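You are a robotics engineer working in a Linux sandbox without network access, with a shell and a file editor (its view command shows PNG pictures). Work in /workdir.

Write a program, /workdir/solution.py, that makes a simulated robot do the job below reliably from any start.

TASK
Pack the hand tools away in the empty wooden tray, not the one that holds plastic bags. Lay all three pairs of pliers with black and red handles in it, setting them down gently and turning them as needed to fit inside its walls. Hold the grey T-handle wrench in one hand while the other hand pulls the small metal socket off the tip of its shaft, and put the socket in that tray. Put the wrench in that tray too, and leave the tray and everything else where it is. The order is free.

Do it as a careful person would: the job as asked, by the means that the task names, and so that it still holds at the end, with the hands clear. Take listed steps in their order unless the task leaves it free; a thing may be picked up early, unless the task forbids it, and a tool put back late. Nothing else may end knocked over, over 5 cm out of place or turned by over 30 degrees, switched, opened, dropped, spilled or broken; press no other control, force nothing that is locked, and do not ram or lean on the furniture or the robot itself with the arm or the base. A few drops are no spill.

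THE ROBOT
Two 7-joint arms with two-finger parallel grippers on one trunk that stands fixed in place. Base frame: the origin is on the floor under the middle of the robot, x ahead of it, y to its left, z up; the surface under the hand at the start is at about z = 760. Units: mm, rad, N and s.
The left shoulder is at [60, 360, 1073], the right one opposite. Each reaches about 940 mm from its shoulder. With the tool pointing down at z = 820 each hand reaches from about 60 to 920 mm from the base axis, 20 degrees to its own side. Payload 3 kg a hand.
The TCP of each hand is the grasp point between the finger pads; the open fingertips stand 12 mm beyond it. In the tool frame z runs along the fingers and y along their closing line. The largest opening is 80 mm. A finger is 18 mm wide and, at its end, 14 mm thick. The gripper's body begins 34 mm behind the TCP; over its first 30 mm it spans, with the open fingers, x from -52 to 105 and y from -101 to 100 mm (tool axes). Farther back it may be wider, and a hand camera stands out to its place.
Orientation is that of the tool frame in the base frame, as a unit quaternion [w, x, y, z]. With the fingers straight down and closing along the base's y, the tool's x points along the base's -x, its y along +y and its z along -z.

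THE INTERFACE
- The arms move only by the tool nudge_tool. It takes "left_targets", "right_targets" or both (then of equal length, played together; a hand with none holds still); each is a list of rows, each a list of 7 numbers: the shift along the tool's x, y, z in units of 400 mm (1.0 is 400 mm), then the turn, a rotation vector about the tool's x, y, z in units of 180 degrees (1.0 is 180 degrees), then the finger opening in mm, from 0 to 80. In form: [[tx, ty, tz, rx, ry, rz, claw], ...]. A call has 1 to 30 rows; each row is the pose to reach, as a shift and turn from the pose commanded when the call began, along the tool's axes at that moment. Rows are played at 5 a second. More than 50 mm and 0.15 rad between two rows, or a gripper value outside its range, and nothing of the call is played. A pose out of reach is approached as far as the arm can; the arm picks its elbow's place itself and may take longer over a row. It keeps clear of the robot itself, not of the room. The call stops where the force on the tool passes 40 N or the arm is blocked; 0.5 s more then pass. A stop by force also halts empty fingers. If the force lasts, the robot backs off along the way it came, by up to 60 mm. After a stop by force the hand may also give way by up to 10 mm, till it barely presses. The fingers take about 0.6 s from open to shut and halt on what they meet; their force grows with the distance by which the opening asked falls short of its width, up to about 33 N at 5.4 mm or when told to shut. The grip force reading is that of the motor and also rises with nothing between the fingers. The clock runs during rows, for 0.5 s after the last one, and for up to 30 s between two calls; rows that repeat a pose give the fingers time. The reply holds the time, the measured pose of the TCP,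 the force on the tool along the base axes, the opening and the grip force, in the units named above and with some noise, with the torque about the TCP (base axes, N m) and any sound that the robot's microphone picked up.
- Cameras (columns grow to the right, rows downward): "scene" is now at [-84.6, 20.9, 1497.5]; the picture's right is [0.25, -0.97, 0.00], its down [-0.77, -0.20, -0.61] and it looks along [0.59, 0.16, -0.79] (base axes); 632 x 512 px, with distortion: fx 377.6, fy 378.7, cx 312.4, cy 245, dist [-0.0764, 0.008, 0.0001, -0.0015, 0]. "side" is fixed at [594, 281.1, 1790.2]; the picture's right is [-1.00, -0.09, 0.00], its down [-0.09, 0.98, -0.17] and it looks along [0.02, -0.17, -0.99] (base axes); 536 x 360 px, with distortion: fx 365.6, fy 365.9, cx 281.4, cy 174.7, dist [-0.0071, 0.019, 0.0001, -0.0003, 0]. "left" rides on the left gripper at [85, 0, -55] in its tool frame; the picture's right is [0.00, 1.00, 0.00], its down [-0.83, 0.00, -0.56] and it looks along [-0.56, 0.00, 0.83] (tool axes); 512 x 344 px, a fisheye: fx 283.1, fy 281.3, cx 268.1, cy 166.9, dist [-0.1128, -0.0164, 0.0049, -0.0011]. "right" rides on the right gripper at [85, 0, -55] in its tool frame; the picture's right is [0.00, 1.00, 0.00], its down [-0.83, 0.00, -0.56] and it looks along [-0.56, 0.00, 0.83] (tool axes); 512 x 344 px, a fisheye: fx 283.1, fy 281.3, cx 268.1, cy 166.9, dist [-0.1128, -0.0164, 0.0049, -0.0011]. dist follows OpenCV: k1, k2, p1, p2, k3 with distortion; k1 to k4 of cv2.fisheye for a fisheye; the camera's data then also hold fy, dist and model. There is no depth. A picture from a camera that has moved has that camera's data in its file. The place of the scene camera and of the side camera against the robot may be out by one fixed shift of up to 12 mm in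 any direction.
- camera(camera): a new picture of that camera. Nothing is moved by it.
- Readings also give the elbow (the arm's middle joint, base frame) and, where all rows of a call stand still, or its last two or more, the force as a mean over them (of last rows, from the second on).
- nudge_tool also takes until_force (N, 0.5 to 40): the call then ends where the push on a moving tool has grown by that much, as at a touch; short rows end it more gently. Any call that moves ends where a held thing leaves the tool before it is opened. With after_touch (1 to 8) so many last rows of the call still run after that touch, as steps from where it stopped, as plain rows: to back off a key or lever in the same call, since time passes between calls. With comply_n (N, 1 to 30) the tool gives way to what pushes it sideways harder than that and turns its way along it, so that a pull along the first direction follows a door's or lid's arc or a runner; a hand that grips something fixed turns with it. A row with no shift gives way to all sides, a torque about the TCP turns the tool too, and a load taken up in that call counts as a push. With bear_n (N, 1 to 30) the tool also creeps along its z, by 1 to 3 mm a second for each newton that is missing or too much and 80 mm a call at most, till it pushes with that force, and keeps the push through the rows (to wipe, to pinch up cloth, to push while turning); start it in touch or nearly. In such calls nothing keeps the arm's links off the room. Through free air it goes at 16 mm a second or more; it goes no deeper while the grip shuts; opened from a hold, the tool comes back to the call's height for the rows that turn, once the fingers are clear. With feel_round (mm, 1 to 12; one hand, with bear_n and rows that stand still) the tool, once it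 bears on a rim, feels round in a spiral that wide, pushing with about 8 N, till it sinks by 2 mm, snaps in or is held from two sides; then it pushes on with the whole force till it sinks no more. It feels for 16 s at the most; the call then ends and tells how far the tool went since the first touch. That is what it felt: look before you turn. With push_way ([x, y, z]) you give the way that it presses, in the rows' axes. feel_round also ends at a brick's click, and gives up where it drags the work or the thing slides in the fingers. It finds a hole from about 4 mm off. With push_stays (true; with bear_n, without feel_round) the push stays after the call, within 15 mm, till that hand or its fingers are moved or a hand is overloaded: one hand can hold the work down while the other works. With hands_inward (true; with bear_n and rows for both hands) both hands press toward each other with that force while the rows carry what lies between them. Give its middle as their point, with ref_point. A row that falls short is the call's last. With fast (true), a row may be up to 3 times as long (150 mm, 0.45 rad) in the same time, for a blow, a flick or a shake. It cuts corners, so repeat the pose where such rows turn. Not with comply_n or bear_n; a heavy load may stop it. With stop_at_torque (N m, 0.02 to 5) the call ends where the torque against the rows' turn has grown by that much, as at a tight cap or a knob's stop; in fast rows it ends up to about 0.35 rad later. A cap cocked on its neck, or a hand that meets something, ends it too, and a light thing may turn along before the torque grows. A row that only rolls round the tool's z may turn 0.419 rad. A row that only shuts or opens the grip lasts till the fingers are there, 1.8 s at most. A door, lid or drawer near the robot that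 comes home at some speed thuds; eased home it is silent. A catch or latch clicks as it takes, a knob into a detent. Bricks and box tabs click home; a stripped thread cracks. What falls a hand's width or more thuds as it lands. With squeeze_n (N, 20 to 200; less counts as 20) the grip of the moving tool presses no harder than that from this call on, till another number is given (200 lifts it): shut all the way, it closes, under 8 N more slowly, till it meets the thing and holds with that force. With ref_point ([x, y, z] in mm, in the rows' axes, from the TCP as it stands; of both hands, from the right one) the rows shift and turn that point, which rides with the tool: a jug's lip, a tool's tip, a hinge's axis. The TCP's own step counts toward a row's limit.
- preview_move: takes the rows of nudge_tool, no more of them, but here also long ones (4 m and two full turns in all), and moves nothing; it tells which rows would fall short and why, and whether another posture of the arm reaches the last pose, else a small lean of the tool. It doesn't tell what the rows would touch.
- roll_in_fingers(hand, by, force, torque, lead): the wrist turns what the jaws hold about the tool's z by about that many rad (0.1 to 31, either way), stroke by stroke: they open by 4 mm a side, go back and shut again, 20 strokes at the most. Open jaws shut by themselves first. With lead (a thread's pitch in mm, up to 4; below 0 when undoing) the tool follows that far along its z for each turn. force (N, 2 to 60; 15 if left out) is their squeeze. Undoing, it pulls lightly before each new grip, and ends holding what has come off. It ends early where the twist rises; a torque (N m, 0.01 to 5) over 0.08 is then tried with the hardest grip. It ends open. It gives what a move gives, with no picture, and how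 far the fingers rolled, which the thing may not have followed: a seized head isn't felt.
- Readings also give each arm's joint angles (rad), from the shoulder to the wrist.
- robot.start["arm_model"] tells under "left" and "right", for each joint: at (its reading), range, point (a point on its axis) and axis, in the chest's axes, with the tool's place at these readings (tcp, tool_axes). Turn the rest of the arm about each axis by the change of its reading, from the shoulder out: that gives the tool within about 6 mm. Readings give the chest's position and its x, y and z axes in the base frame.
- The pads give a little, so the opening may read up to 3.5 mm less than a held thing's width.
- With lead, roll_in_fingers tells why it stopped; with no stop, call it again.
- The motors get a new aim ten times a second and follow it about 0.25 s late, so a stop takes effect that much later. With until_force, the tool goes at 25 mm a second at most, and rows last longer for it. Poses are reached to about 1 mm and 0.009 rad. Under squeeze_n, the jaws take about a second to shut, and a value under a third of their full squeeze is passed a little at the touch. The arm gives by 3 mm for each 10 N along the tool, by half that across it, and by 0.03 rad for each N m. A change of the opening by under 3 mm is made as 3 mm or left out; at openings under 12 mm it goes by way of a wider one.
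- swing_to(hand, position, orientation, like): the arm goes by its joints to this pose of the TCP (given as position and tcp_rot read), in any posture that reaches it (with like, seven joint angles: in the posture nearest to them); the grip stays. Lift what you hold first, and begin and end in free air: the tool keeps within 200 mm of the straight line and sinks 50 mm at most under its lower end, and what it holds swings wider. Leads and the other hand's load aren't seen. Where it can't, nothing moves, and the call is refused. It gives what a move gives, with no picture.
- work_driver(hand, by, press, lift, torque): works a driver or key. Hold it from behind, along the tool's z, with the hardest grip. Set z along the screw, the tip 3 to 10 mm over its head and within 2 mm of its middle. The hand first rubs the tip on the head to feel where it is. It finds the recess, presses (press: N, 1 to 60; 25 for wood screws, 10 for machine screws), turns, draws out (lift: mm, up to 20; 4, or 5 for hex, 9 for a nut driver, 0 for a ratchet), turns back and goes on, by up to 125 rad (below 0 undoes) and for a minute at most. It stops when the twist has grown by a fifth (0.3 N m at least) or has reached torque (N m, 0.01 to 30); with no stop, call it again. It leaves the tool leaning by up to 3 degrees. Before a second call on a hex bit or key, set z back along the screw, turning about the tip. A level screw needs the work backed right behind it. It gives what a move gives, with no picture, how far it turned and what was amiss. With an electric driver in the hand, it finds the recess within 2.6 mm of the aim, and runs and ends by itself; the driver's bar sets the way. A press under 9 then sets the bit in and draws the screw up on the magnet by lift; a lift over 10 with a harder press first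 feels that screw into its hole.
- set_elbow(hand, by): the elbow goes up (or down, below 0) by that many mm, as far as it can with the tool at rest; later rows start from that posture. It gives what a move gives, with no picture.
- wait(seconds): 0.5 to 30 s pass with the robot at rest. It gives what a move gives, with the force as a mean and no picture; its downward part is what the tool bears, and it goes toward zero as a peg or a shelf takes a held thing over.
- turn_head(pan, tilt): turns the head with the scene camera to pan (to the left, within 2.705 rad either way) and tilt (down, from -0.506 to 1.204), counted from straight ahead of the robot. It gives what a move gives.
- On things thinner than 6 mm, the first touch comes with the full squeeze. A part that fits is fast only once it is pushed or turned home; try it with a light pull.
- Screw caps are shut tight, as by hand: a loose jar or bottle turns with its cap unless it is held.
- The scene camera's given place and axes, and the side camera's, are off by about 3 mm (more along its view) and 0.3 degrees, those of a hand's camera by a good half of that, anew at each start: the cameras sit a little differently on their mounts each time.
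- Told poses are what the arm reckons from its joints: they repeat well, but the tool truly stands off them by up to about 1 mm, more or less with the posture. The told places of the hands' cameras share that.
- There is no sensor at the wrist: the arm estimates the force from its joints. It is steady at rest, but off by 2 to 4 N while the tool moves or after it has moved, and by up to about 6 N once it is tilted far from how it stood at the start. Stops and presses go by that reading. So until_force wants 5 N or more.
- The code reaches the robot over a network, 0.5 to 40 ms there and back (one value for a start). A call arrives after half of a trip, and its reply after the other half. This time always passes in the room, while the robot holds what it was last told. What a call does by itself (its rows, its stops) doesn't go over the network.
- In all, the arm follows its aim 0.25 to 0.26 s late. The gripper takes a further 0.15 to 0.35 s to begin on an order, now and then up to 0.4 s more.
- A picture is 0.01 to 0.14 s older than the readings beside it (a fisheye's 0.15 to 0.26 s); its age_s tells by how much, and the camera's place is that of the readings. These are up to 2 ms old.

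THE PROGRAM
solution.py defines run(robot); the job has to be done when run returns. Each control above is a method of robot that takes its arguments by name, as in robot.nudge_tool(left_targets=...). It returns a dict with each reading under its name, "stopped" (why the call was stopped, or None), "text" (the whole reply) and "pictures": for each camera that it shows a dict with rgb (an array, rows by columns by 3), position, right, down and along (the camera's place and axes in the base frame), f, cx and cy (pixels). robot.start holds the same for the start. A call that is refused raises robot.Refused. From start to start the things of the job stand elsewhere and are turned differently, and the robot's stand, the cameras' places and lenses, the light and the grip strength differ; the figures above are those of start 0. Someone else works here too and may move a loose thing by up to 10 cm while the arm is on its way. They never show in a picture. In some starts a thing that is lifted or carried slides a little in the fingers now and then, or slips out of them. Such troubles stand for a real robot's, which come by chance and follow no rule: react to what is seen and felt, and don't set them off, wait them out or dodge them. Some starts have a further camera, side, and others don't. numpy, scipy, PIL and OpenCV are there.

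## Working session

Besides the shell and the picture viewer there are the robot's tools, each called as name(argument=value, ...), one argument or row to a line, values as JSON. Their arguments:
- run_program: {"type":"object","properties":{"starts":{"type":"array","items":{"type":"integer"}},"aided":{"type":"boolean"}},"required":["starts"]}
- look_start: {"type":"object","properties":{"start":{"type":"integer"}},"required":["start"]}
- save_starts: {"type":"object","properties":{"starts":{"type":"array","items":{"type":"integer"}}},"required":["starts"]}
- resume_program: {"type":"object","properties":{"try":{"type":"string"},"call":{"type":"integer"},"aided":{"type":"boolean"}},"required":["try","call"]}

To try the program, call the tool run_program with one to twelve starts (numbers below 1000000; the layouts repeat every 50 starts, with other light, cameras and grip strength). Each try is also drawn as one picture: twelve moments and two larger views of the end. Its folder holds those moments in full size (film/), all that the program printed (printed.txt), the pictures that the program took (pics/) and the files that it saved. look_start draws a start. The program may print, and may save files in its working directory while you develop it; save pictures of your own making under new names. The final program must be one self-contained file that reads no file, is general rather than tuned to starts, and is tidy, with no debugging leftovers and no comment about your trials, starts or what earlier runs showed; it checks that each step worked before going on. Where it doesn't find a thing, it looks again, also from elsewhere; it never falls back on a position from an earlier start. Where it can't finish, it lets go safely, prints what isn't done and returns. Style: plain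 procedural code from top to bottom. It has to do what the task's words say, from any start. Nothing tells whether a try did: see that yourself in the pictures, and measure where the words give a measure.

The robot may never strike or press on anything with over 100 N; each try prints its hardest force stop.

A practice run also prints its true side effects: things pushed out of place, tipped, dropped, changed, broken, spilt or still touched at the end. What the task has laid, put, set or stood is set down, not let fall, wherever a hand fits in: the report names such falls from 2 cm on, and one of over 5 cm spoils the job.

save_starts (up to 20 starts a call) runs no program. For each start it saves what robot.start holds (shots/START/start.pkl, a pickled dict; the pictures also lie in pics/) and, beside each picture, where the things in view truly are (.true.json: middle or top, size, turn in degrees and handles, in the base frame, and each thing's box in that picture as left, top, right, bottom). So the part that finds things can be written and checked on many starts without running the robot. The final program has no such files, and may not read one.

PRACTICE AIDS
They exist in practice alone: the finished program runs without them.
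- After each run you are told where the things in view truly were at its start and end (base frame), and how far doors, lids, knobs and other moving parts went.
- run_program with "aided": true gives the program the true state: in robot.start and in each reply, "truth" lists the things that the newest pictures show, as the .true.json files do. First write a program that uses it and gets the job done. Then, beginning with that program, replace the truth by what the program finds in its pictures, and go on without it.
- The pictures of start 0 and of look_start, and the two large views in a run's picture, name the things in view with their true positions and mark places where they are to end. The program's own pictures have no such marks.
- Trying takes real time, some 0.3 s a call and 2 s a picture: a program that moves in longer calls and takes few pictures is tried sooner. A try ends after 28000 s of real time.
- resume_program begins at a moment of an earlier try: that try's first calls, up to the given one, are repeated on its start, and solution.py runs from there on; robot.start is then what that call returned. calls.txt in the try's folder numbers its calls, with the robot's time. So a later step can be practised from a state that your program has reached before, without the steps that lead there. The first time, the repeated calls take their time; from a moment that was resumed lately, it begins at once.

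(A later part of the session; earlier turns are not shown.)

View /workdir/dev/v.png

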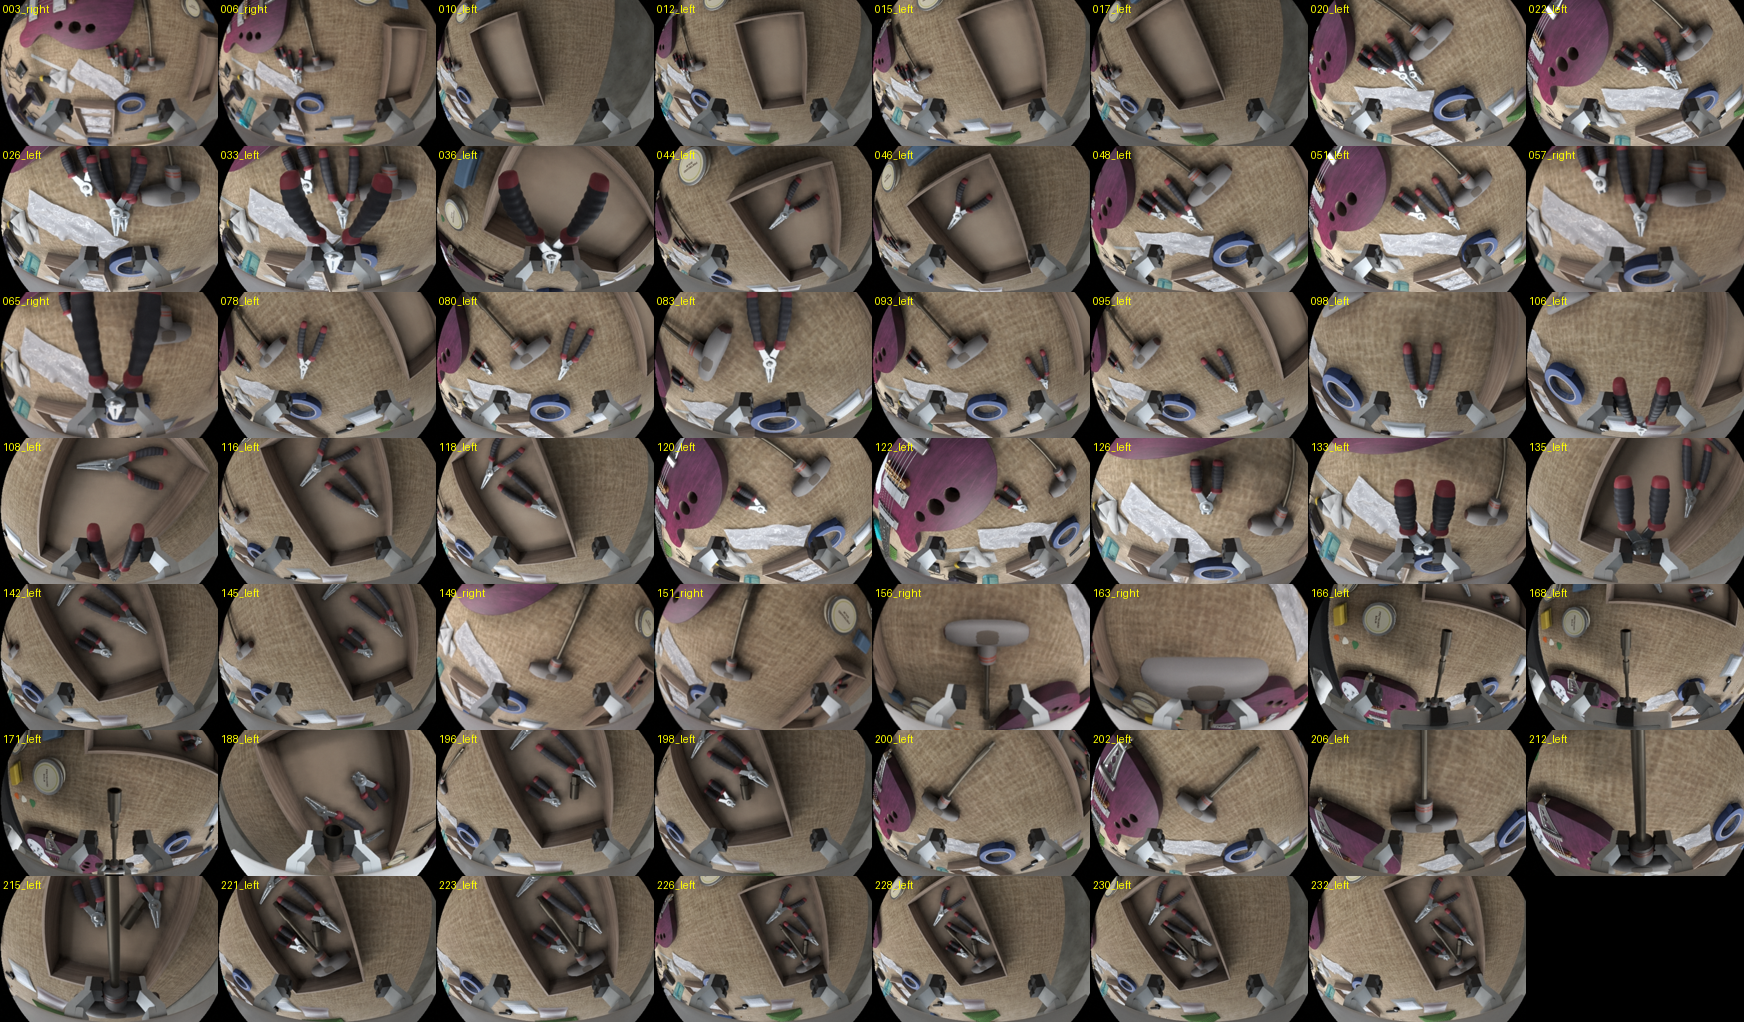

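run_program(
  starts=[151,261,362,467,571,674,775,800,913,1028,1136,1241],
  aided=false,
)

```text
start 151: the program ran to its end; ended at 299 s after 175 calls; force stops 0; side effects: none; picture: runs/021_start151/film.png
truly, at the start (base frame, mm): long-nose pliers middle [644.0, -140.0, 782.0], turned -5.0 degrees; large wooden tray top [741.0, 280.0, 764.0], turned 17.0 degrees; flat-nose pliers middle [645.0, -129.0, 767.0], turned 0.0 degrees; small end pliers middle [607.0, -174.0, 767.0], turned 11.0 degrees; t-handle wrench middle [561.0, -67.0, 772.0], turned -80.0 degrees; large wooden tray middle [741.0, 280.0, 785.0], turned 17.0 degrees; buffing pad middle [410.0, 180.0, 775.0], turned -80.0 degrees; fretboard balm tin lid middle [410.0, 70.0, 780.0], turned -90.0 degrees; fretboard balm tin middle [410.0, 70.0, 771.0], turned -90.0 degrees; long-nose pliers handle middle [627.0, -113.0, 782.0], turned to -0.0 degrees (shut 0.0, open 32.0); small end pliers handle middle [598.0, -162.0, 767.0], turned to 0.0 degrees (shut 0.0, open 32.0); flat-nose pliers handle middle [628.0, -109.0, 767.0], turned to 0.0 degrees (shut 0.0, open 32.0); empty plastic bag middle [703.0, -217.0, 764.0], its own corners [[737.0, -113.0, 766.0], [613.0, -274.0, 766.0], [676.0, -320.0, 760.0], [795.0, -168.0, 769.0]], 91% lying open; wax tin lid middle [290.0, 170.0, 780.0], turned -90.0 degrees; wax tin middle [290.0, 170.0, 771.0], turned -90.0 degrees; nut socket middle [451.0, -88.0, 769.0], turned -80.0 degrees
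truly, at the end (base frame, mm): long-nose pliers middle [770.0, 181.0, 771.0], turned 18.0 degrees; large wooden tray top [741.0, 280.0, 764.0], turned 17.0 degrees; flat-nose pliers middle [734.0, 285.0, 771.0], turned -102.0 degrees; small end pliers middle [775.0, 255.0, 771.0], turned -102.0 degrees; t-handle wrench middle [710.0, 325.0, 774.0], turned 1.0 degrees; large wooden tray middle [741.0, 280.0, 785.0], turned 17.0 degrees; electric guitar middle [385.0, -557.0, 812.0], turned -118.0 degrees; pickup switch middle [296.0, -284.0, 821.0], turned to -0.0 degrees (shut -20.0, open 20.0); parts box lid middle [310.0, -670.0, 805.0], turned to -0.0 degrees (shut 0.0, open 170.0); parts box clip middle [266.0, -629.0, 782.0], turned to -0.0 degrees (shut 0.0, open 80.0); neck volume shaft middle [316.0, -257.0, 815.0], turned to 0.0 degrees (shut 0.0, open 300.0); neck tone shaft middle [274.0, -259.0, 815.0], turned to 0.0 degrees (shut 0.0, open 300.0); parts box middle [308.0, -668.0, 773.0], turned -133.0 degrees; bridge volume shaft middle [313.0, -218.0, 813.0], turned to 0.0 degrees (shut 0.0, open 300.0); bridge tone shaft middle [272.0, -217.0, 813.0], turned to 0.0 degrees (shut 0.0, open 300.0); steel rule middle [629.0, -404.0, 760.0], turned -117.0 degrees
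truly, parts that move: long-nose pliers handle turns from 0 (shut) to 32 (open) degrees: -0 at the start, -0 to 0.6 on the way, 0.5 at the end; small end pliers handle turns from 0 (shut) to 32 (open) degrees: 0 at the start, 0 to 0 on the way, 0 at the end; flat-nose pliers handle turns from 0 (shut) to 32 (open) degrees: 0 at the start, 0 to 0 on the way, 0 at the end; bridge volume shaft turns from 0 (shut) to 300 (open) degrees: 0 at the start, 0 to 0 on the way, 0 at the end; neck volume shaft turns from 0 (shut) to 300 (open) degrees: 0 at the start, 0 to 0 on the way, 0 at the end; parts box lid turns from 0 (shut) to 170 (open) degrees: -0 at the start, -0 to -0 on the way, -0 at the end; drill direction switch slides from -4 (shut) to 4 (open) mm: -4 at the start, -4 to -4 on the way, -4 at the end; drill trigger slides from 0 (shut) to 7 (open) mm: -0 at the start, -0 to -0 on the way, -0 at the end
The flat-nose pliers slipped out of the left hand.
All tools are in the tray.

start 261: the program ran to its end; ended at 419 s after 237 calls; force stops 0; side effects: none; picture: runs/021_start261/film.png
truly, at the start (base frame, mm): long-nose pliers middle [744.0, -90.0, 782.0], turned -5.0 degrees; large wooden tray top [829.0, 210.0, 764.0], turned 88.0 degrees; flat-nose pliers middle [745.0, -79.0, 767.0], turned 0.0 degrees; small end pliers middle [707.0, -124.0, 767.0], turned 11.0 degrees; t-handle wrench middle [661.0, -17.0, 772.0], turned -80.0 degrees; large wooden tray middle [829.0, 210.0, 785.0], turned 88.0 degrees; pickup switch middle [396.0, -234.0, 821.0], turned to -0.0 degrees (shut -20.0, open 20.0); neck volume shaft middle [416.0, -207.0, 815.0], turned to 0.0 degrees (shut 0.0, open 300.0); bridge volume shaft middle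 [413.0, -168.0, 813.0], turned to 0.0 degrees (shut 0.0, open 300.0); bridge tone shaft middle [372.0, -167.0, 813.0], turned to 0.0 degrees (shut 0.0, open 300.0); electric guitar middle [485.0, -507.0, 812.0], turned -118.0 degrees; buffing pad middle [510.0, 230.0, 775.0], turned -80.0 degrees; fretboard balm tin lid middle [510.0, 120.0, 780.0], turned -90.0 degrees; fretboard balm tin middle [510.0, 120.0, 771.0], turned -90.0 degrees; wax tin lid middle [390.0, 220.0, 780.0], turned -90.0 degrees; wax tin middle [390.0, 220.0, 771.0], turned -90.0 degrees
truly, at the end (base frame, mm): long-nose pliers middle [736.0, 218.0, 771.0], turned -91.0 degrees; large wooden tray top [829.0, 212.0, 764.0], turned 88.0 degrees; flat-nose pliers middle [884.0, 193.0, 771.0], turned -22.0 degrees; small end pliers middle [819.0, 251.0, 771.0], turned -91.0 degrees; t-handle wrench middle [849.0, 177.0, 774.0], turned 72.0 degrees; large wooden tray middle [829.0, 212.0, 785.0], turned 88.0 degrees; parts box lid middle [410.0, -620.0, 805.0], turned to -0.0 degrees (shut 0.0, open 170.0); parts box clip middle [366.0, -579.0, 782.0], turned to -0.0 degrees (shut 0.0, open 80.0); parts box middle [408.0, -617.0, 773.0], turned -133.0 degrees; electric guitar middle [485.0, -507.0, 812.0], turned -118.0 degrees; pickup switch middle [396.0, -234.0, 821.0], turned to -0.0 degrees (shut -20.0, open 20.0); neck tone shaft middle [374.0, -209.0, 815.0], turned to 0.0 degrees (shut 0.0, open 300.0); neck volume shaft middle [416.0, -207.0, 815.0], turned to 0.0 degrees (shut 0.0, open 300.0); wax tin lid middle [390.0, 220.0, 780.0], turned -90.0 degrees; wax tin middle [390.0, 220.0, 771.0], turned -90.0 degrees; buffing pad middle [510.0, 230.0, 775.0], turned -80.0 degrees
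truly, parts that move: pickup switch turns from -20 (shut) to 20 (open) degrees: -0 at the start, -0 to -0 on the way, -0 at the end; neck volume shaft turns from 0 (shut) to 300 (open) degrees: 0 at the start, 0 to 0 on the way, 0 at the end; bridge volume shaft turns from 0 (shut) to 300 (open) degrees: 0 at the start, 0 to 0 on the way, 0 at the end; bridge tone shaft turns from 0 (shut) to 300 (open) degrees: 0 at the start, 0 to 0 on the way, 0 at the end; small end pliers handle turns from 0 (shut) to 32 (open) degrees: 0 at the start, 0 to 0.4 on the way, 0.2 at the end; long-nose pliers handle turns from 0 (shut) to 32 (open) degrees: -0 at the start, -0 to -0 on the way, 0 at the end; flat-nose pliers handle turns from 0 (shut) to 32 (open) degrees: 0 at the start, 0 to 0.6 on the way, 0.6 at the end; neck tone shaft turns from 0 (shut) to 300 (open) degrees: 0 at the start, 0 to 0 on the way, 0 at the end
All tools are in the tray.

start 362: the program ran to its end; ended at 273 s after 162 calls; force stops 0; side effects: none; picture: runs/021_start362/film.png
truly, at the start (base frame, mm): long-nose pliers middle [694.0, -90.0, 782.0], turned -5.0 degrees; large wooden tray top [714.0, 270.0, 764.0], turned 134.0 degrees; flat-nose pliers middle [695.0, -79.0, 767.0], turned 0.0 degrees; small end pliers middle [657.0, -124.0, 767.0], turned 11.0 degrees; t-handle wrench middle [611.0, -17.0, 772.0], turned -80.0 degrees; large wooden tray middle [714.0, 270.0, 785.0], turned 134.0 degrees; buffing pad middle [460.0, 230.0, 775.0], turned -80.0 degrees; wax tin lid middle [340.0, 220.0, 780.0], turned -90.0 degrees; fretboard balm tin lid middle [460.0, 120.0, 780.0], turned -90.0 degrees; wax tin middle [340.0, 220.0, 771.0], turned -90.0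 degrees; fretboard balm tin middle [460.0, 120.0, 771.0], turned -90.0 degrees; waxing pad middle [330.0, 120.0, 775.0], turned -80.0 degrees; long-nose pliers handle middle [677.0, -63.0, 782.0], turned to -0.0 degrees (shut 0.0, open 32.0); small end pliers handle middle [648.0, -112.0, 767.0], turned to 0.0 degrees (shut 0.0, open 32.0); flat-nose pliers handle middle [678.0, -59.0, 767.0], turned to 0.0 degrees (shut 0.0, open 32.0); guitar pick middle [384.0, 22.0, 761.0], turned -10.0 degrees
truly, at the end (base frame, mm): long-nose pliers middle [641.0, 202.0, 771.0], turned -46.0 degrees; large wooden tray top [714.0, 270.0, 764.0], turned 134.0 degrees; flat-nose pliers middle [712.0, 290.0, 771.0], turned 29.0 degrees; small end pliers middle [724.0, 235.0, 771.0], turned -166.0 degrees; t-handle wrench middle [754.0, 297.0, 774.0], turned -46.0 degrees; large wooden tray middle [714.0, 270.0, 785.0], turned 134.0 degrees; parts box lid middle [360.0, -620.0, 805.0], turned to -0.0 degrees (shut 0.0, open 170.0); parts box clip middle [316.0, -579.0, 782.0], turned to -0.0 degrees (shut 0.0, open 80.0); parts box middle [358.0, -618.0, 773.0], turned -133.0 degrees; electric guitar middle [435.0, -507.0, 812.0], turned -118.0 degrees; pickup switch middle [346.0, -234.0, 821.0], turned to -0.0 degrees (shut -20.0, open 20.0); neck volume shaft middle [366.0, -207.0, 815.0], turned to 0.0 degrees (shut 0.0, open 300.0); neck tone shaft middle [324.0, -209.0, 815.0], turned to 0.0 degrees (shut 0.0, open 300.0); wax tin lid middle [340.0, 220.0, 780.0], turned -90.0 degrees; buffing pad middle [460.0, 230.0, 775.0], turned -80.0 degrees; wax tin middle [340.0, 220.0, 771.0], turned -90.0 degrees
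truly, parts that move: long-nose pliers handle turns from 0 (shut) to 32 (open) degrees: -0 at the start, -0 to 0.1 on the way, 0 at the end; small end pliers handle turns from 0 (shut) to 32 (open) degrees: 0 at the start, 0 to 0 on the way, 0 at the end; flat-nose pliers handle turns from 0 (shut) to 32 (open) degrees: 0 at the start, 0 to 0.6 on the way, 0.6 at the end; neck volume shaft turns from 0 (shut) to 300 (open) degrees: 0 at the start, 0 to 0 on the way, 0 at the end; bridge volume shaft turns from 0 (shut) to 300 (open) degrees: 0 at the start, 0 to 0 on the way, 0 at the end; pickup switch turns from -20 (shut) to 20 (open) degrees: -0 at the start, -0 to -0 on the way, -0 at the end; bridge tone shaft turns from 0 (shut) to 300 (open) degrees: 0 at the start, 0 to 0 on the way, 0 at the end; parts box lid turns from 0 (shut) to 170 (open) degrees: -0 at the start, -0 to -0 on the way, -0 at the end
All tools are in the tray.

start 467: the program ran to its end; ended at 295 s after 172 calls; force stops 0; side effects: none; picture: runs/021_start467/film.png
truly, at the start (base frame, mm): long-nose pliers middle [744.0, -40.0, 782.0], turned -5.0 degrees; large wooden tray top [779.0, 374.0, 764.0], turned 68.0 degrees; flat-nose pliers middle [745.0, -29.0, 767.0], turned 0.0 degrees; small end pliers middle [707.0, -74.0, 767.0], turned 11.0 degrees; t-handle wrench middle [661.0, 33.0, 772.0], turned -80.0 degrees; large wooden tray middle [779.0, 374.0, 785.0], turned 68.0 degrees; buffing pad middle [510.0, 280.0, 775.0], turned -80.0 degrees; small end pliers handle middle [698.0, -62.0, 767.0], turned to 0.0 degrees (shut 0.0, open 32.0); long-nose pliers handle middle [727.0, -13.0, 782.0], turned to -0.0 degrees (shut 0.0, open 32.0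); flat-nose pliers handle middle [728.0, -9.0, 767.0], turned to 0.0 degrees (shut 0.0, open 32.0); electric guitar middle [485.0, -457.0, 812.0], turned -118.0 degrees; empty plastic bag middle [803.0, -117.0, 764.0], its own corners [[837.0, -13.0, 766.0], [713.0, -174.0, 766.0], [776.0, -220.0, 760.0], [895.0, -68.0, 769.0]], 91% lying open; fretboard balm tin lid middle [510.0, 170.0, 780.0], turned -90.0 degrees; neck volume shaft middle [416.0, -157.0, 815.0], turned to 0.0 degrees (shut 0.0, open 300.0); wax tin lid middle [390.0, 270.0, 780.0], turned -90.0 degrees; bridge volume shaft middle [413.0, -118.0, 813.0], turned to 0.0 degrees (shut 0.0, open 300.0)
truly, at the end (base frame, mm): long-nose pliers middle [692.0, 376.0, 771.0], turned -23.0 degrees; large wooden tray top [779.0, 374.0, 764.0], turned 68.0 degrees; flat-nose pliers middle [854.0, 342.0, 771.0], turned -142.0 degrees; small end pliers middle [723.0, 429.0, 771.0], turned -52.0 degrees; t-handle wrench middle [756.0, 385.0, 774.0], turned -124.0 degrees; large wooden tray middle [779.0, 374.0, 785.0], turned 68.0 degrees; parts box lid middle [410.0, -570.0, 805.0], turned to -0.0 degrees (shut 0.0, open 170.0); parts box clip middle [366.0, -529.0, 782.0], turned to -0.0 degrees (shut 0.0, open 80.0); parts box middle [408.0, -568.0, 773.0], turned -133.0 degrees; wax tin lid middle [390.0, 270.0, 780.0], turned -90.0 degrees; wax tin middle [390.0, 270.0, 771.0], turned -90.0 degrees; buffing pad middle [510.0, 280.0, 775.0], turned -80.0 degrees; electric guitar middle [485.0, -457.0, 812.0], turned -118.0 degrees; pickup switch middle [396.0, -184.0, 821.0], turned to -0.0 degrees (shut -20.0, open 20.0); foam neck rest middle [532.0, -720.0, 786.0], turned -86.0 degrees; neck tone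 shaft middle [374.0, -159.0, 815.0], turned to 0.0 degrees (shut 0.0, open 300.0)
truly, parts that move: small end pliers handle turns from 0 (shut) to 32 (open) degrees: 0 at the start, 0 to 0 on the way, 0 at the end; long-nose pliers handle turns from 0 (shut) to 32 (open) degrees: -0 at the start, -0 to -0 on the way, 0 at the end; flat-nose pliers handle turns from 0 (shut) to 32 (open) degrees: 0 at the start, 0 to 0 on the way, 0 at the end; neck volume shaft turns from 0 (shut) to 300 (open) degrees: 0 at the start, 0 to 0 on the way, 0 at the end; bridge volume shaft turns from 0 (shut) to 300 (open) degrees: 0 at the start, 0 to 0 on the way, 0 at the end; pickup switch turns from -20 (shut) to 20 (open) degrees: -0 at the start, -0 to -0 on the way, -0 at the end; neck tone shaft turns from 0 (shut) to 300 (open) degrees: 0 at the start, 0 to 0 on the way, 0 at the end; bridge tone shaft turns from 0 (shut) to 300 (open) degrees: 0 at the start, 0 to 0 on the way, 0 at the end
All tools are in the tray.

start 571: the program ran to its end; ended at 418 s after 230 calls; force stops 0; side effects: none; picture: runs/021_start571/film.png
truly, at the start (base frame, mm): long-nose pliers middle [694.0, -140.0, 782.0], turned -5.0 degrees; large wooden tray top [694.0, 224.0, 764.0], turned 158.0 degrees; flat-nose pliers middle [695.0, -129.0, 767.0], turned 0.0 degrees; small end pliers middle [657.0, -174.0, 767.0], turned 11.0 degrees; t-handle wrench middle [611.0, -67.0, 772.0], turned -80.0 degrees; large wooden tray middle [694.0, 224.0, 785.0], turned 158.0 degrees; buffing pad middle [460.0, 180.0, 775.0], turned -80.0 degrees; fretboard balm tin lid middle [460.0, 70.0, 780.0], turned -90.0 degrees; fretboard balm tin middle [460.0, 70.0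, 771.0], turned -90.0 degrees; wax tin lid middle [340.0, 170.0, 780.0], turned -90.0 degrees; wax tin middle [340.0, 170.0, 771.0], turned -90.0 degrees; long-nose pliers handle middle [677.0, -113.0, 782.0], turned to -0.0 degrees (shut 0.0, open 32.0); small end pliers handle middle [648.0, -162.0, 767.0], turned to 0.0 degrees (shut 0.0, open 32.0); waxing pad middle [330.0, 70.0, 775.0], turned -80.0 degrees; nut socket middle [501.0, -88.0, 769.0], turned -80.0 degrees; flat-nose pliers handle middle [678.0, -109.0, 767.0], turned to 0.0 degrees (shut 0.0, open 32.0)
truly, at the end (base frame, mm): long-nose pliers middle [685.0, 215.0, 771.0], turned 54.0 degrees; large wooden tray top [694.0, 224.0, 764.0], turned 158.0 degrees; flat-nose pliers middle [706.0, 304.0, 771.0], turned 54.0 degrees; small end pliers middle [760.0, 297.0, 771.0], turned 84.0 degrees; t-handle wrench middle [689.0, 174.0, 774.0], turned 158.0 degrees; large wooden tray middle [694.0, 224.0, 785.0], turned 158.0 degrees; electric guitar middle [435.0, -557.0, 812.0], turned -118.0 degrees; pickup switch middle [346.0, -284.0, 821.0], turned to -0.0 degrees (shut -20.0, open 20.0); parts box lid middle [360.0, -670.0, 805.0], turned to -0.0 degrees (shut 0.0, open 170.0); parts box clip middle [316.0, -629.0, 782.0], turned to -0.0 degrees (shut 0.0, open 80.0); neck volume shaft middle [366.0, -257.0, 815.0], turned to 0.0 degrees (shut 0.0, open 300.0); neck tone shaft middle [324.0, -259.0, 815.0], turned to 0.0 degrees (shut 0.0, open 300.0); parts box middle [358.0, -668.0, 773.0], turned -133.0 degrees; bridge volume shaft middle [363.0, -218.0, 813.0], turned to 0.0 degrees (shut 0.0, open 300.0); bridge tone shaft middle [322.0, -217.0, 813.0], turned to 0.0 degrees (shut 0.0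, open 300.0); wax tin lid middle [340.0, 170.0, 780.0], turned -90.0 degrees
truly, parts that move: long-nose pliers handle turns from 0 (shut) to 32 (open) degrees: -0 at the start, -0 to 0.2 on the way, 0.1 at the end; small end pliers handle turns from 0 (shut) to 32 (open) degrees: 0 at the start, 0 to 0 on the way, 0 at the end; flat-nose pliers handle turns from 0 (shut) to 32 (open) degrees: 0 at the start, 0 to 0.2 on the way, 0.2 at the end; bridge volume shaft turns from 0 (shut) to 300 (open) degrees: 0 at the start, 0 to 0 on the way, 0 at the end; neck volume shaft turns from 0 (shut) to 300 (open) degrees: 0 at the start, 0 to 0 on the way, 0 at the end; pickup switch turns from -20 (shut) to 20 (open) degrees: -0 at the start, -0 to -0 on the way, -0 at the end; bridge tone shaft turns from 0 (shut) to 300 (open) degrees: 0 at the start, 0 to 0 on the way, 0 at the end; parts box clip turns from 0 (shut) to 80 (open) degrees: -0 at the start, -0 to -0 on the way, -0 at the end
All tools are in the tray.

start 674: the program ran to its end; ended at 301 s after 177 calls; force stops 0; side effects: none; picture: runs/021_start674/film.png
truly, at the start (base frame, mm): long-nose pliers middle [644.0, -90.0, 782.0], turned -5.0 degrees; large wooden tray top [705.0, 206.0, 764.0], turned 87.0 degrees; flat-nose pliers middle [645.0, -79.0, 767.0], turned 0.0 degrees; small end pliers middle [607.0, -124.0, 767.0], turned 11.0 degrees; t-handle wrench middle [561.0, -17.0, 772.0], turned -80.0 degrees; large wooden tray middle [705.0, 206.0, 785.0], turned 87.0 degrees; neck volume shaft middle [316.0, -207.0, 815.0], turned to 0.0 degrees (shut 0.0, open 300.0); bridge volume shaft middle [313.0, -168.0, 813.0], turned to 0.0 degrees (shut 0.0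, open 300.0); electric guitar middle [385.0, -507.0, 812.0], turned -118.0 degrees; pickup switch middle [296.0, -234.0, 821.0], turned to -0.0 degrees (shut -20.0, open 20.0); small end pliers handle middle [598.0, -112.0, 767.0], turned to 0.0 degrees (shut 0.0, open 32.0); neck tone shaft middle [274.0, -209.0, 815.0], turned to 0.0 degrees (shut 0.0, open 300.0); bridge tone shaft middle [272.0, -167.0, 813.0], turned to 0.0 degrees (shut 0.0, open 300.0); nut socket middle [451.0, -38.0, 769.0], turned -80.0 degrees; long-nose pliers handle middle [627.0, -63.0, 782.0], turned to -0.0 degrees (shut 0.0, open 32.0); flat-nose pliers handle middle [628.0, -59.0, 767.0], turned to 0.0 degrees (shut 0.0, open 32.0)
truly, at the end (base frame, mm): long-nose pliers middle [784.0, 193.0, 771.0], turned -78.0 degrees; large wooden tray top [705.0, 206.0, 764.0], turned 87.0 degrees; flat-nose pliers middle [715.0, 185.0, 771.0], turned 162.0 degrees; small end pliers middle [704.0, 243.0, 771.0], turned -153.0 degrees; t-handle wrench middle [647.0, 206.0, 774.0], turned 89.0 degrees; large wooden tray middle [705.0, 206.0, 785.0], turned 87.0 degrees; parts box lid middle [310.0, -620.0, 805.0], turned to -0.0 degrees (shut 0.0, open 170.0); parts box clip middle [266.0, -579.0, 782.0], turned to -0.0 degrees (shut 0.0, open 80.0); electric guitar middle [385.0, -507.0, 812.0], turned -118.0 degrees; parts box middle [308.0, -617.0, 773.0], turned -133.0 degrees; pickup switch middle [296.0, -234.0, 821.0], turned to -0.0 degrees (shut -20.0, open 20.0); neck volume shaft middle [316.0, -207.0, 815.0], turned to 0.0 degrees (shut 0.0, open 300.0); buffing pad middle [410.0, 230.0, 775.0], turned -80.0 degrees; neck tone shaft middle [274.0, -209.0, 815.0], turned to 0.0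 degrees (shut 0.0, open 300.0); wax tin lid middle [290.0, 220.0, 780.0], turned -90.0 degrees; wax tin middle [290.0, 220.0, 771.0], turned -90.0 degrees
truly, parts that move: neck volume shaft turns from 0 (shut) to 300 (open) degrees: 0 at the start, 0 to 0 on the way, 0 at the end; bridge volume shaft turns from 0 (shut) to 300 (open) degrees: 0 at the start, 0 to 0 on the way, 0 at the end; pickup switch turns from -20 (shut) to 20 (open) degrees: -0 at the start, -0 to -0 on the way, -0 at the end; small end pliers handle turns from 0 (shut) to 32 (open) degrees: 0 at the start, 0 to 0 on the way, 0 at the end; neck tone shaft turns from 0 (shut) to 300 (open) degrees: 0 at the start, 0 to 0 on the way, 0 at the end; bridge tone shaft turns from 0 (shut) to 300 (open) degrees: 0 at the start, 0 to 0 on the way, 0 at the end; long-nose pliers handle turns from 0 (shut) to 32 (open) degrees: -0 at the start, -0 to -0 on the way, 0 at the end; flat-nose pliers handle turns from 0 (shut) to 32 (open) degrees: 0 at the start, 0 to 0 on the way, 0 at the end
The flat-nose pliers slipped out of the left hand.
All tools are in the tray.

start 775: the program ran to its end; ended at 281 s after 161 calls; force stops 0; side effects: none; picture: runs/021_start775/film.png
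truly, at the start (base frame, mm): long-nose pliers middle [694.0, -40.0, 782.0], turned -5.0 degrees; large wooden tray top [651.0, 302.0, 764.0], turned -2.0 degrees; flat-nose pliers middle [695.0, -29.0, 767.0], turned 0.0 degrees; small end pliers middle [657.0, -74.0, 767.0], turned 11.0 degrees; t-handle wrench middle [611.0, 33.0, 772.0], turned -80.0 degrees; large wooden tray middle [651.0, 302.0, 785.0], turned -2.0 degrees; buffing pad middle [460.0, 280.0, 775.0], turned -80.0 degrees; wax tin lid middle [340.0, 270.0, 780.0], turned -90.0 degrees; fretboard balm tin lid middle [460.0, 170.0, 780.0], turned -90.0 degrees; wax tin middle [340.0, 270.0, 771.0], turned -90.0 degrees; fretboard balm tin middle [460.0, 170.0, 771.0], turned -90.0 degrees; drill direction switch middle [797.0, -430.0, 928.0], slid to -4.0 (shut -4.0, open 4.0); waxing pad middle [330.0, 170.0, 775.0], turned -80.0 degrees; drill clutch ring middle [851.0, -433.0, 958.0], turned to 0.0 degrees (shut 0.0, open 180.0); cordless drill middle [792.0, -434.0, 889.0], turned 91.0 degrees; drill trigger middle [816.0, -433.0, 911.0], slid to -0.0 (shut 0.0, open 7.0)
truly, at the end (base frame, mm): long-nose pliers middle [660.0, 374.0, 771.0], turned -107.0 degrees; large wooden tray top [651.0, 302.0, 764.0], turned -2.0 degrees; flat-nose pliers middle [619.0, 325.0, 771.0], turned -77.0 degrees; small end pliers middle [677.0, 253.0, 771.0], turned -122.0 degrees; t-handle wrench middle [655.0, 245.0, 774.0], turned 164.0 degrees; large wooden tray middle [651.0, 302.0, 785.0], turned -2.0 degrees; parts box lid middle [360.0, -570.0, 805.0], turned to -0.0 degrees (shut 0.0, open 170.0); parts box clip middle [316.0, -529.0, 782.0], turned to -0.0 degrees (shut 0.0, open 80.0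); parts box middle [358.0, -568.0, 773.0], turned -133.0 degrees; wax tin lid middle [340.0, 270.0, 780.0], turned -90.0 degrees; buffing pad middle [460.0, 280.0, 775.0], turned -80.0 degrees; wax tin middle [340.0, 270.0, 771.0], turned -90.0 degrees; electric guitar middle [435.0, -457.0, 812.0], turned -118.0 degrees; foam neck rest middle [482.0, -720.0, 786.0], turned -86.0 degrees; pickup switch middle [346.0, -184.0, 821.0], turned to -0.0 degrees (shut -20.0, open 20.0); straight jack plug middle [604.0, -635.0, 765.0], turned 106.0 degrees
truly, parts that move: drill direction switch slides from -4 (shut) to 4 (open) mm: -4 at the start, -4 to -4 on the way, -4 at the end; drill clutch ring turns from 0 (shut) to 180 (open) degrees: 0 at the start, 0 to 0 on the way, 0 at the end; drill trigger slides from 0 (shut) to 7 (open) mm: -0 at the start, -0 to -0 on the way, -0 at the end; drill chuck turns from 0 (shut) to 360 (open) degrees: 0 at the start, 0 to 0 on the way, 0 at the end; small end pliers handle turns from 0 (shut) to 32 (open) degrees: 0 at the start, 0 to 0 on the way, 0 at the end; neck volume shaft turns from 0 (shut) to 300 (open) degrees: 0 at the start, 0 to 0 on the way, 0 at the end; long-nose pliers handle turns from 0 (shut) to 32 (open) degrees: -0 at the start, -0 to -0 on the way, 0 at the end; bridge volume shaft turns from 0 (shut) to 300 (open) degrees: 0 at the start, 0 to 0 on the way, 0 at the end
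All tools are in the tray.

start 800: the program ran to its end; ended at 273 s after 160 calls; force stops 0; side effects: none; picture: runs/021_start800/film.png
truly, at the start (base frame, mm): long-nose pliers middle [744.0, -40.0, 782.0], turned -5.0 degrees; large wooden tray top [721.0, 388.0, 764.0], turned 85.0 degrees; flat-nose pliers middle [745.0, -29.0, 767.0], turned 0.0 degrees; small end pliers middle [707.0, -74.0, 767.0], turned 11.0 degrees; t-handle wrench middle [661.0, 33.0, 772.0], turned -80.0 degrees; large wooden tray middle [721.0, 388.0, 785.0], turned 85.0 degrees; neck volume shaft middle [416.0, -157.0, 815.0], turned to 0.0 degrees (shut 0.0, open 300.0); bridge volume shaft middle [413.0, -118.0, 813.0], turned to 0.0 degrees (shut 0.0, open 300.0); pickup switch middle [396.0, -184.0, 821.0], turned to -0.0 degrees (shut -20.0, open 20.0); electric guitar middle [485.0, -457.0, 812.0], turned -118.0 degrees; buffing pad middle [510.0, 280.0, 775.0], turned -80.0 degrees; neck tone shaft middle [374.0, -159.0, 815.0], turned to 0.0 degrees (shut 0.0, open 300.0); bridge tone shaft middle [372.0, -117.0, 813.0], turned to 0.0 degrees (shut 0.0, open 300.0); wax tin lid middle [390.0, 270.0, 780.0], turned -90.0 degrees; wax tin middle [390.0, 270.0, 771.0], turned -90.0 degrees; nut socket middle [551.0, 12.0, 769.0], turned -80.0 degrees
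truly, at the end (base frame, mm): long-nose pliers middle [636.0, 401.0, 771.0], turned 69.0 degrees; large wooden tray top [721.0, 388.0, 764.0], turned 85.0 degrees; flat-nose pliers middle [722.0, 404.0, 771.0], turned -21.0 degrees; small end pliers middle [773.0, 344.0, 771.0], turned 25.0 degrees; t-handle wrench middle [768.0, 376.0, 774.0], turned -78.0 degrees; large wooden tray middle [721.0, 388.0, 785.0], turned 85.0 degrees; parts box lid middle [410.0, -570.0, 805.0], turned to -0.0 degrees (shut 0.0, open 170.0); parts box clip middle [366.0, -529.0, 782.0], turned to -0.0 degrees (shut 0.0, open 80.0); parts box middle [408.0, -567.0, 773.0], turned -133.0 degrees; wax tin lid middle [390.0, 270.0, 780.0], turned -90.0 degrees; wax tin middle [390.0, 270.0, 771.0], turned -90.0 degrees; buffing pad middle [510.0, 280.0, 775.0], turned -80.0 degrees; electric guitar middle [485.0, -457.0, 812.0], turned -118.0 degrees; long-nose pliers handle middle [605.0, 393.0, 771.0], turned to 0.0 degrees (shut 0.0, open 32.0); pickup switch middle [396.0, -184.0, 821.0], turned to -0.0 degrees (shut -20.0, open 20.0); foam neck rest middle [532.0, -720.0, 786.0], turned -86.0 degrees
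truly, parts that move: neck volume shaft turns from 0 (shut) to 300 (open) degrees: 0 at the start, 0 to 0 on the way, 0 at the end; bridge volume shaft turns from 0 (shut) to 300 (open) degrees: 0 at the start, 0 to 0 on the way, 0 at the end; pickup switch turns from -20 (shut) to 20 (open) degrees: -0 at the start, -0 to -0 on the way, -0 at the end; neck tone shaft turns from 0 (shut) to 300 (open) degrees: 0 at the start, 0 to 0 on the way, 0 at the end; bridge tone shaft turns from 0 (shut) to 300 (open) degrees: 0 at the start, 0 to 0 on the way, 0 at the end; small end pliers handle turns from 0 (shut) to 32 (open) degrees: 0 at the start, 0 to 0 on the way, 0 at the end; long-nose pliers handle turns from 0 (shut) to 32 (open) degrees: -0 at the start, -0 to -0 on the way, 0 at the end; flat-nose pliers handle turns from 0 (shut) to 32 (open) degrees: 0 at the start, 0 to 0 on the way, 0 at the end
All tools are in the tray.

start 913: the program ran to its end; ended at 277 s after 162 calls; force stops 0; side effects: none; picture: runs/021_start913/film.png
truly, at the start (base frame, mm): long-nose pliers middle [644.0, -140.0, 782.0], turned -5.0 degrees; large wooden tray top [675.0, 157.0, 764.0], turned 64.0 degrees; flat-nose pliers middle [645.0, -129.0, 767.0], turned 0.0 degrees; small end pliers middle [607.0, -174.0, 767.0], turned 11.0 degrees; t-handle wrench middle [561.0, -67.0, 772.0], turned -80.0 degrees; large wooden tray middle [675.0, 157.0, 785.0], turned 64.0 degrees; small end pliers handle middle [598.0, -162.0, 767.0], turned to 0.0 degrees (shut 0.0, open 32.0); long-nose pliers handle middle [627.0, -113.0, 782.0], turned to -0.0 degrees (shut 0.0, open 32.0); flat-nose pliers handle middle [628.0, -109.0, 767.0], turned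 to 0.0 degrees (shut 0.0, open 32.0); empty plastic bag middle [703.0, -217.0, 764.0], its own corners [[737.0, -113.0, 766.0], [613.0, -274.0, 766.0], [676.0, -320.0, 760.0], [795.0, -168.0, 769.0]], 91% lying open; nut socket middle [451.0, -88.0, 769.0], turned -80.0 degrees; electric guitar middle [385.0, -557.0, 812.0], turned -118.0 degrees; bridge volume shaft middle [313.0, -218.0, 813.0], turned to 0.0 degrees (shut 0.0, open 300.0); neck volume shaft middle [316.0, -257.0, 815.0], turned to 0.0 degrees (shut 0.0, open 300.0); rag middle [705.0, -359.0, 769.0], its own corners [[725.0, -388.0, 774.0], [653.0, -324.0, 773.0], [719.0, -418.0, 782.0], [770.0, -339.0, 761.0]], 40% lying open; steel rule middle [629.0, -404.0, 760.0], turned -117.0 degrees
truly, at the end (base frame, mm): long-nose pliers middle [583.0, 199.0, 771.0], turned -116.0 degrees; large wooden tray top [675.0, 157.0, 764.0], turned 64.0 degrees; flat-nose pliers middle [690.0, 189.0, 771.0], turned 168.0 degrees; small end pliers middle [636.0, 133.0, 771.0], turned 3.0 degrees; t-handle wrench middle [721.0, 131.0, 774.0], turned -114.0 degrees; large wooden tray middle [675.0, 157.0, 785.0], turned 64.0 degrees; electric guitar middle [385.0, -557.0, 812.0], turned -118.0 degrees; pickup switch middle [296.0, -284.0, 821.0], turned to -0.0 degrees (shut -20.0, open 20.0); parts box lid middle [310.0, -670.0, 805.0], turned to -0.0 degrees (shut 0.0, open 170.0); parts box clip middle [266.0, -629.0, 782.0], turned to -0.0 degrees (shut 0.0, open 80.0); neck volume shaft middle [316.0, -257.0, 815.0], turned to 0.0 degrees (shut 0.0, open 300.0); neck tone shaft middle [274.0, -259.0, 815.0], turned to 0.0 degrees (shut 0.0, open 300.0); parts box middle [308.0, -668.0, 773.0], turned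 -133.0 degrees; bridge volume shaft middle [313.0, -218.0, 813.0], turned to 0.0 degrees (shut 0.0, open 300.0); bridge tone shaft middle [272.0, -217.0, 813.0], turned to 0.0 degrees (shut 0.0, open 300.0); steel rule middle [629.0, -404.0, 760.0], turned -117.0 degrees
truly, parts that move: small end pliers handle turns from 0 (shut) to 32 (open) degrees: 0 at the start, 0 to 0 on the way, 0 at the end; long-nose pliers handle turns from 0 (shut) to 32 (open) degrees: -0 at the start, -0 to 0.2 on the way, 0.1 at the end; flat-nose pliers handle turns from 0 (shut) to 32 (open) degrees: 0 at the start, 0 to 0 on the way, 0 at the end; bridge volume shaft turns from 0 (shut) to 300 (open) degrees: 0 at the start, 0 to 0 on the way, 0 at the end; neck volume shaft turns from 0 (shut) to 300 (open) degrees: 0 at the start, 0 to 0 on the way, 0 at the end; pickup switch turns from -20 (shut) to 20 (open) degrees: -0 at the start, -0 to -0 on the way, -0 at the end; parts box lid turns from 0 (shut) to 170 (open) degrees: -0 at the start, -0 to -0 on the way, -0 at the end; drill direction switch slides from -4 (shut) to 4 (open) mm: -4 at the start, -4 to -4 on the way, -4 at the end
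All tools are in the tray.

start 1028: the program ran to its end; ended at 282 s after 162 calls; force stops 0; side effects: none; picture: runs/021_start1028/film.png
truly, at the start (base frame, mm): long-nose pliers middle [644.0, -90.0, 782.0], turned -5.0 degrees; large wooden tray top [638.0, 347.0, 764.0], turned 155.0 degrees; flat-nose pliers middle [645.0, -79.0, 767.0], turned 0.0 degrees; small end pliers middle [607.0, -124.0, 767.0], turned 11.0 degrees; t-handle wrench middle [561.0, -17.0, 772.0], turned -80.0 degrees; large wooden tray middle [638.0, 347.0, 785.0], turned 155.0 degrees; bottle cap middle [861.0, -399.0, 864.0], turned -90.0 degrees; buffing pad middle [410.0, 230.0, 775.0], turned -80.0 degrees; drill direction switch middle [747.0, -480.0, 928.0], slid to -4.0 (shut -4.0, open 4.0); drill clutch ring middle [801.0, -483.0, 958.0], turned to 0.0 degrees (shut 0.0, open 180.0); empty plastic bag middle [703.0, -167.0, 764.0], its own corners [[737.0, -63.0, 766.0], [613.0, -224.0, 766.0], [676.0, -270.0, 760.0], [795.0, -118.0, 769.0]], 91% lying open; fretboard balm tin lid middle [410.0, 120.0, 780.0], turned -90.0 degrees; cordless drill middle [742.0, -484.0, 889.0], turned 91.0 degrees; drill trigger middle [766.0, -483.0, 911.0], slid to -0.0 (shut 0.0, open 7.0); rag middle [705.0, -309.0, 769.0], its own corners [[725.0, -338.0, 774.0], [653.0, -274.0, 773.0], [719.0, -368.0, 782.0], [770.0, -289.0, 761.0]], 40% lying open; drill chuck middle [833.0, -482.0, 958.0], turned to 0.0 degrees (shut 0.0, open 360.0)
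truly, at the end (base frame, mm): long-nose pliers middle [667.0, 411.0, 771.0], turned 96.0 degrees; large wooden tray top [638.0, 347.0, 764.0], turned 155.0 degrees; flat-nose pliers middle [601.0, 256.0, 771.0], turned 6.0 degrees; small end pliers middle [710.0, 443.0, 771.0], turned -174.0 degrees; t-handle wrench middle [623.0, 379.0, 774.0], turned 172.0 degrees; large wooden tray middle [638.0, 347.0, 785.0], turned 155.0 degrees; parts box lid middle [310.0, -620.0, 805.0], turned to -0.0 degrees (shut 0.0, open 170.0); parts box clip middle [266.0, -579.0, 782.0], turned to -0.0 degrees (shut 0.0, open 80.0); electric guitar middle [385.0, -507.0, 812.0], turned -118.0 degrees; parts box middle [308.0, -618.0, 773.0], turned -133.0 degrees; pickup switch middle [296.0, -234.0, 821.0], turned to -0.0 degrees (shut -20.0, open 20.0); neck volume shaft middle [316.0, -207.0, 815.0], turned to 0.0 degrees (shut 0.0, open 300.0); buffing pad middle [410.0, 230.0, 775.0], turned -80.0 degrees; neck tone shaft middle [274.0, -209.0, 815.0], turned to 0.0 degrees (shut 0.0, open 300.0); wax tin lid middle [290.0, 220.0, 780.0], turned -90.0 degrees; straight jack plug middle [554.0, -685.0, 765.0], turned 106.0 degrees
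truly, parts that move: drill direction switch slides from -4 (shut) to 4 (open) mm: -4 at the start, -4 to -4 on the way, -4 at the end; drill clutch ring turns from 0 (shut) to 180 (open) degrees: 0 at the start, 0 to 0 on the way, 0 at the end; drill trigger slides from 0 (shut) to 7 (open) mm: -0 at the start, -0 to -0 on the way, -0 at the end; drill chuck turns from 0 (shut) to 360 (open) degrees: 0 at the start, 0 to 0 on the way, 0 at the end; long-nose pliers handle turns from 0 (shut) to 32 (open) degrees: -0 at the start, -0 to -0 on the way, 0 at the end; small end pliers handle turns from 0 (shut) to 32 (open) degrees: 0 at the start, 0 to 0 on the way, 0 at the end; flat-nose pliers handle turns from 0 (shut) to 32 (open) degrees: 0 at the start, 0 to 0.1 on the way, 0.1 at the end; neck volume shaft turns from 0 (shut) to 300 (open) degrees: 0 at the start, 0 to 0 on the way, 0 at the end
All tools are in the tray.

start 1136: the program ran to its end; ended at 549 s after 313 calls; force stops 0; side effects: none; picture: runs/021_start1136/film.png
truly, at the start (base frame, mm): long-nose pliers middle [744.0, -140.0, 782.0], turned -5.0 degrees; large wooden tray top [726.0, 219.0, 764.0], turned -16.0 degrees; flat-nose pliers middle [745.0, -129.0, 767.0], turned 0.0 degrees; small end pliers middle [707.0, -174.0, 767.0], turned 11.0 degrees; t-handle wrench middle [661.0, -67.0, 772.0], turned -80.0 degrees; large wooden tray middle [726.0, 219.0, 785.0], turned -16.0 degrees; buffing pad middle [510.0, 180.0, 775.0], turned -80.0 degrees; bridge volume shaft middle [413.0, -218.0, 813.0], turned to 0.0 degrees (shut 0.0, open 300.0); neck volume shaft middle [416.0, -257.0, 815.0], turned to 0.0 degrees (shut 0.0, open 300.0); pickup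 switch middle [396.0, -284.0, 821.0], turned to -0.0 degrees (shut -20.0, open 20.0); nut socket middle [551.0, -88.0, 769.0], turned -80.0 degrees; bridge tone shaft middle [372.0, -217.0, 813.0], turned to 0.0 degrees (shut 0.0, open 300.0); neck tone shaft middle [374.0, -259.0, 815.0], turned to 0.0 degrees (shut 0.0, open 300.0); small end pliers handle middle [698.0, -162.0, 767.0], turned to 0.0 degrees (shut 0.0, open 32.0); electric guitar middle [485.0, -557.0, 812.0], turned -118.0 degrees; fretboard balm tin lid middle [510.0, 70.0, 780.0], turned -90.0 degrees
truly, at the end (base frame, mm): long-nose pliers middle [703.0, 120.0, 771.0], turned -1.0 degrees; large wooden tray top [726.0, 219.0, 764.0], turned -16.0 degrees; flat-nose pliers middle [774.0, 272.0, 771.0], turned 89.0 degrees; small end pliers middle [718.0, 284.0, 771.0], turned 59.0 degrees; t-handle wrench middle [731.0, 238.0, 774.0], turned 165.0 degrees; large wooden tray middle [726.0, 219.0, 785.0], turned -16.0 degrees; pickup switch middle [396.0, -284.0, 821.0], turned to -0.0 degrees (shut -20.0, open 20.0); parts box clip middle [366.0, -629.0, 782.0], turned to -0.0 degrees (shut 0.0, open 80.0); parts box lid middle [410.0, -670.0, 805.0], turned to -0.0 degrees (shut 0.0, open 170.0); electric guitar middle [485.0, -557.0, 812.0], turned -118.0 degrees; neck tone shaft middle [374.0, -259.0, 815.0], turned to 0.0 degrees (shut 0.0, open 300.0); neck volume shaft middle [416.0, -257.0, 815.0], turned to 0.0 degrees (shut 0.0, open 300.0); parts box middle [408.0, -668.0, 773.0], turned -133.0 degrees; bridge tone shaft middle [372.0, -217.0, 813.0], turned to 0.0 degrees (shut 0.0, open 300.0); bridge volume shaft middle [413.0, -218.0, 813.0], turned to 0.0 degrees (shut 0.0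, open 300.0); wax tin lid middle [390.0, 170.0, 780.0], turned -90.0 degrees
truly, parts that move: bridge volume shaft turns from 0 (shut) to 300 (open) degrees: 0 at the start, 0 to 0 on the way, 0 at the end; neck volume shaft turns from 0 (shut) to 300 (open) degrees: 0 at the start, 0 to 0 on the way, 0 at the end; pickup switch turns from -20 (shut) to 20 (open) degrees: -0 at the start, -0 to -0 on the way, -0 at the end; bridge tone shaft turns from 0 (shut) to 300 (open) degrees: 0 at the start, 0 to 0 on the way, 0 at the end; neck tone shaft turns from 0 (shut) to 300 (open) degrees: 0 at the start, 0 to 0 on the way, 0 at the end; small end pliers handle turns from 0 (shut) to 32 (open) degrees: 0 at the start, 0 to 0 on the way, 0 at the end; long-nose pliers handle turns from 0 (shut) to 32 (open) degrees: -0 at the start, -0 to 0.1 on the way, 0 at the end; flat-nose pliers handle turns from 0 (shut) to 32 (open) degrees: 0 at the start, 0 to 0 on the way, 0 at the end
All tools are in the tray.

start 1241: the program ran to its end; ended at 323 s after 190 calls; force stops 0; side effects: none; picture: runs/021_start1241/film.png
truly, at the start (base frame, mm): long-nose pliers middle [694.0, -140.0, 782.0], turned -5.0 degrees; large wooden tray top [765.0, 140.0, 764.0], turned -97.0 degrees; flat-nose pliers middle [695.0, -129.0, 767.0], turned 0.0 degrees; small end pliers middle [657.0, -174.0, 767.0], turned 11.0 degrees; t-handle wrench middle [611.0, -67.0, 772.0], turned -80.0 degrees; large wooden tray middle [765.0, 140.0, 785.0], turned -97.0 degrees; bridge volume shaft middle [363.0, -218.0, 813.0], turned to 0.0 degrees (shut 0.0, open 300.0); neck volume shaft middle [366.0, -257.0, 815.0], turned to 0.0 degrees (shut 0.0,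 open 300.0); buffing pad middle [460.0, 180.0, 775.0], turned -80.0 degrees; fretboard balm tin lid middle [460.0, 70.0, 780.0], turned -90.0 degrees; nut socket middle [501.0, -88.0, 769.0], turned -80.0 degrees; pickup switch middle [346.0, -284.0, 821.0], turned to -0.0 degrees (shut -20.0, open 20.0); small end pliers handle middle [648.0, -162.0, 767.0], turned to 0.0 degrees (shut 0.0, open 32.0); bridge tone shaft middle [322.0, -217.0, 813.0], turned to 0.0 degrees (shut 0.0, open 300.0); electric guitar middle [435.0, -557.0, 812.0], turned -118.0 degrees; fretboard balm tin middle [460.0, 70.0, 771.0], turned -90.0 degrees
truly, at the end (base frame, mm): long-nose pliers middle [824.0, 125.0, 771.0], turned -142.0 degrees; large wooden tray top [765.0, 140.0, 764.0], turned -97.0 degrees; flat-nose pliers middle [690.0, 107.0, 771.0], turned -34.0 degrees; small end pliers middle [714.0, 176.0, 771.0], turned -37.0 degrees; t-handle wrench middle [713.0, 153.0, 774.0], turned -112.0 degrees; large wooden tray middle [765.0, 140.0, 785.0], turned -97.0 degrees; electric guitar middle [435.0, -557.0, 812.0], turned -118.0 degrees; pickup switch middle [346.0, -284.0, 821.0], turned to -0.0 degrees (shut -20.0, open 20.0); parts box lid middle [360.0, -670.0, 805.0], turned to -0.0 degrees (shut 0.0, open 170.0); parts box clip middle [316.0, -629.0, 782.0], turned to -0.0 degrees (shut 0.0, open 80.0); neck volume shaft middle [366.0, -257.0, 815.0], turned to 0.0 degrees (shut 0.0, open 300.0); neck tone shaft middle [324.0, -259.0, 815.0], turned to 0.0 degrees (shut 0.0, open 300.0); parts box middle [358.0, -668.0, 773.0], turned -133.0 degrees; bridge volume shaft middle [363.0, -218.0, 813.0], turned to 0.0 degrees (shut 0.0, open 300.0); bridge tone shaft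 middle [322.0, -217.0, 813.0], turned to 0.0 degrees (shut 0.0, open 300.0); wax tin lid middle [340.0, 170.0, 780.0], turned -90.0 degrees
truly, parts that move: bridge volume shaft turns from 0 (shut) to 300 (open) degrees: 0 at the start, 0 to 0 on the way, 0 at the end; neck volume shaft turns from 0 (shut) to 300 (open) degrees: 0 at the start, 0 to 0 on the way, 0 at the end; pickup switch turns from -20 (shut) to 20 (open) degrees: -0 at the start, -0 to -0 on the way, -0 at the end; small end pliers handle turns from 0 (shut) to 32 (open) degrees: 0 at the start, 0 to 0 on the way, 0 at the end; bridge tone shaft turns from 0 (shut) to 300 (open) degrees: 0 at the start, 0 to 0 on the way, 0 at the end; long-nose pliers handle turns from 0 (shut) to 32 (open) degrees: -0 at the start, -0 to -0 on the way, 0 at the end; neck tone shaft turns from 0 (shut) to 300 (open) degrees: 0 at the start, 0 to 0 on the way, 0 at the end; flat-nose pliers handle turns from 0 (shut) to 32 (open) degrees: 0 at the start, 0 to 0 on the way, 0 at the end
All tools are in the tray.
```

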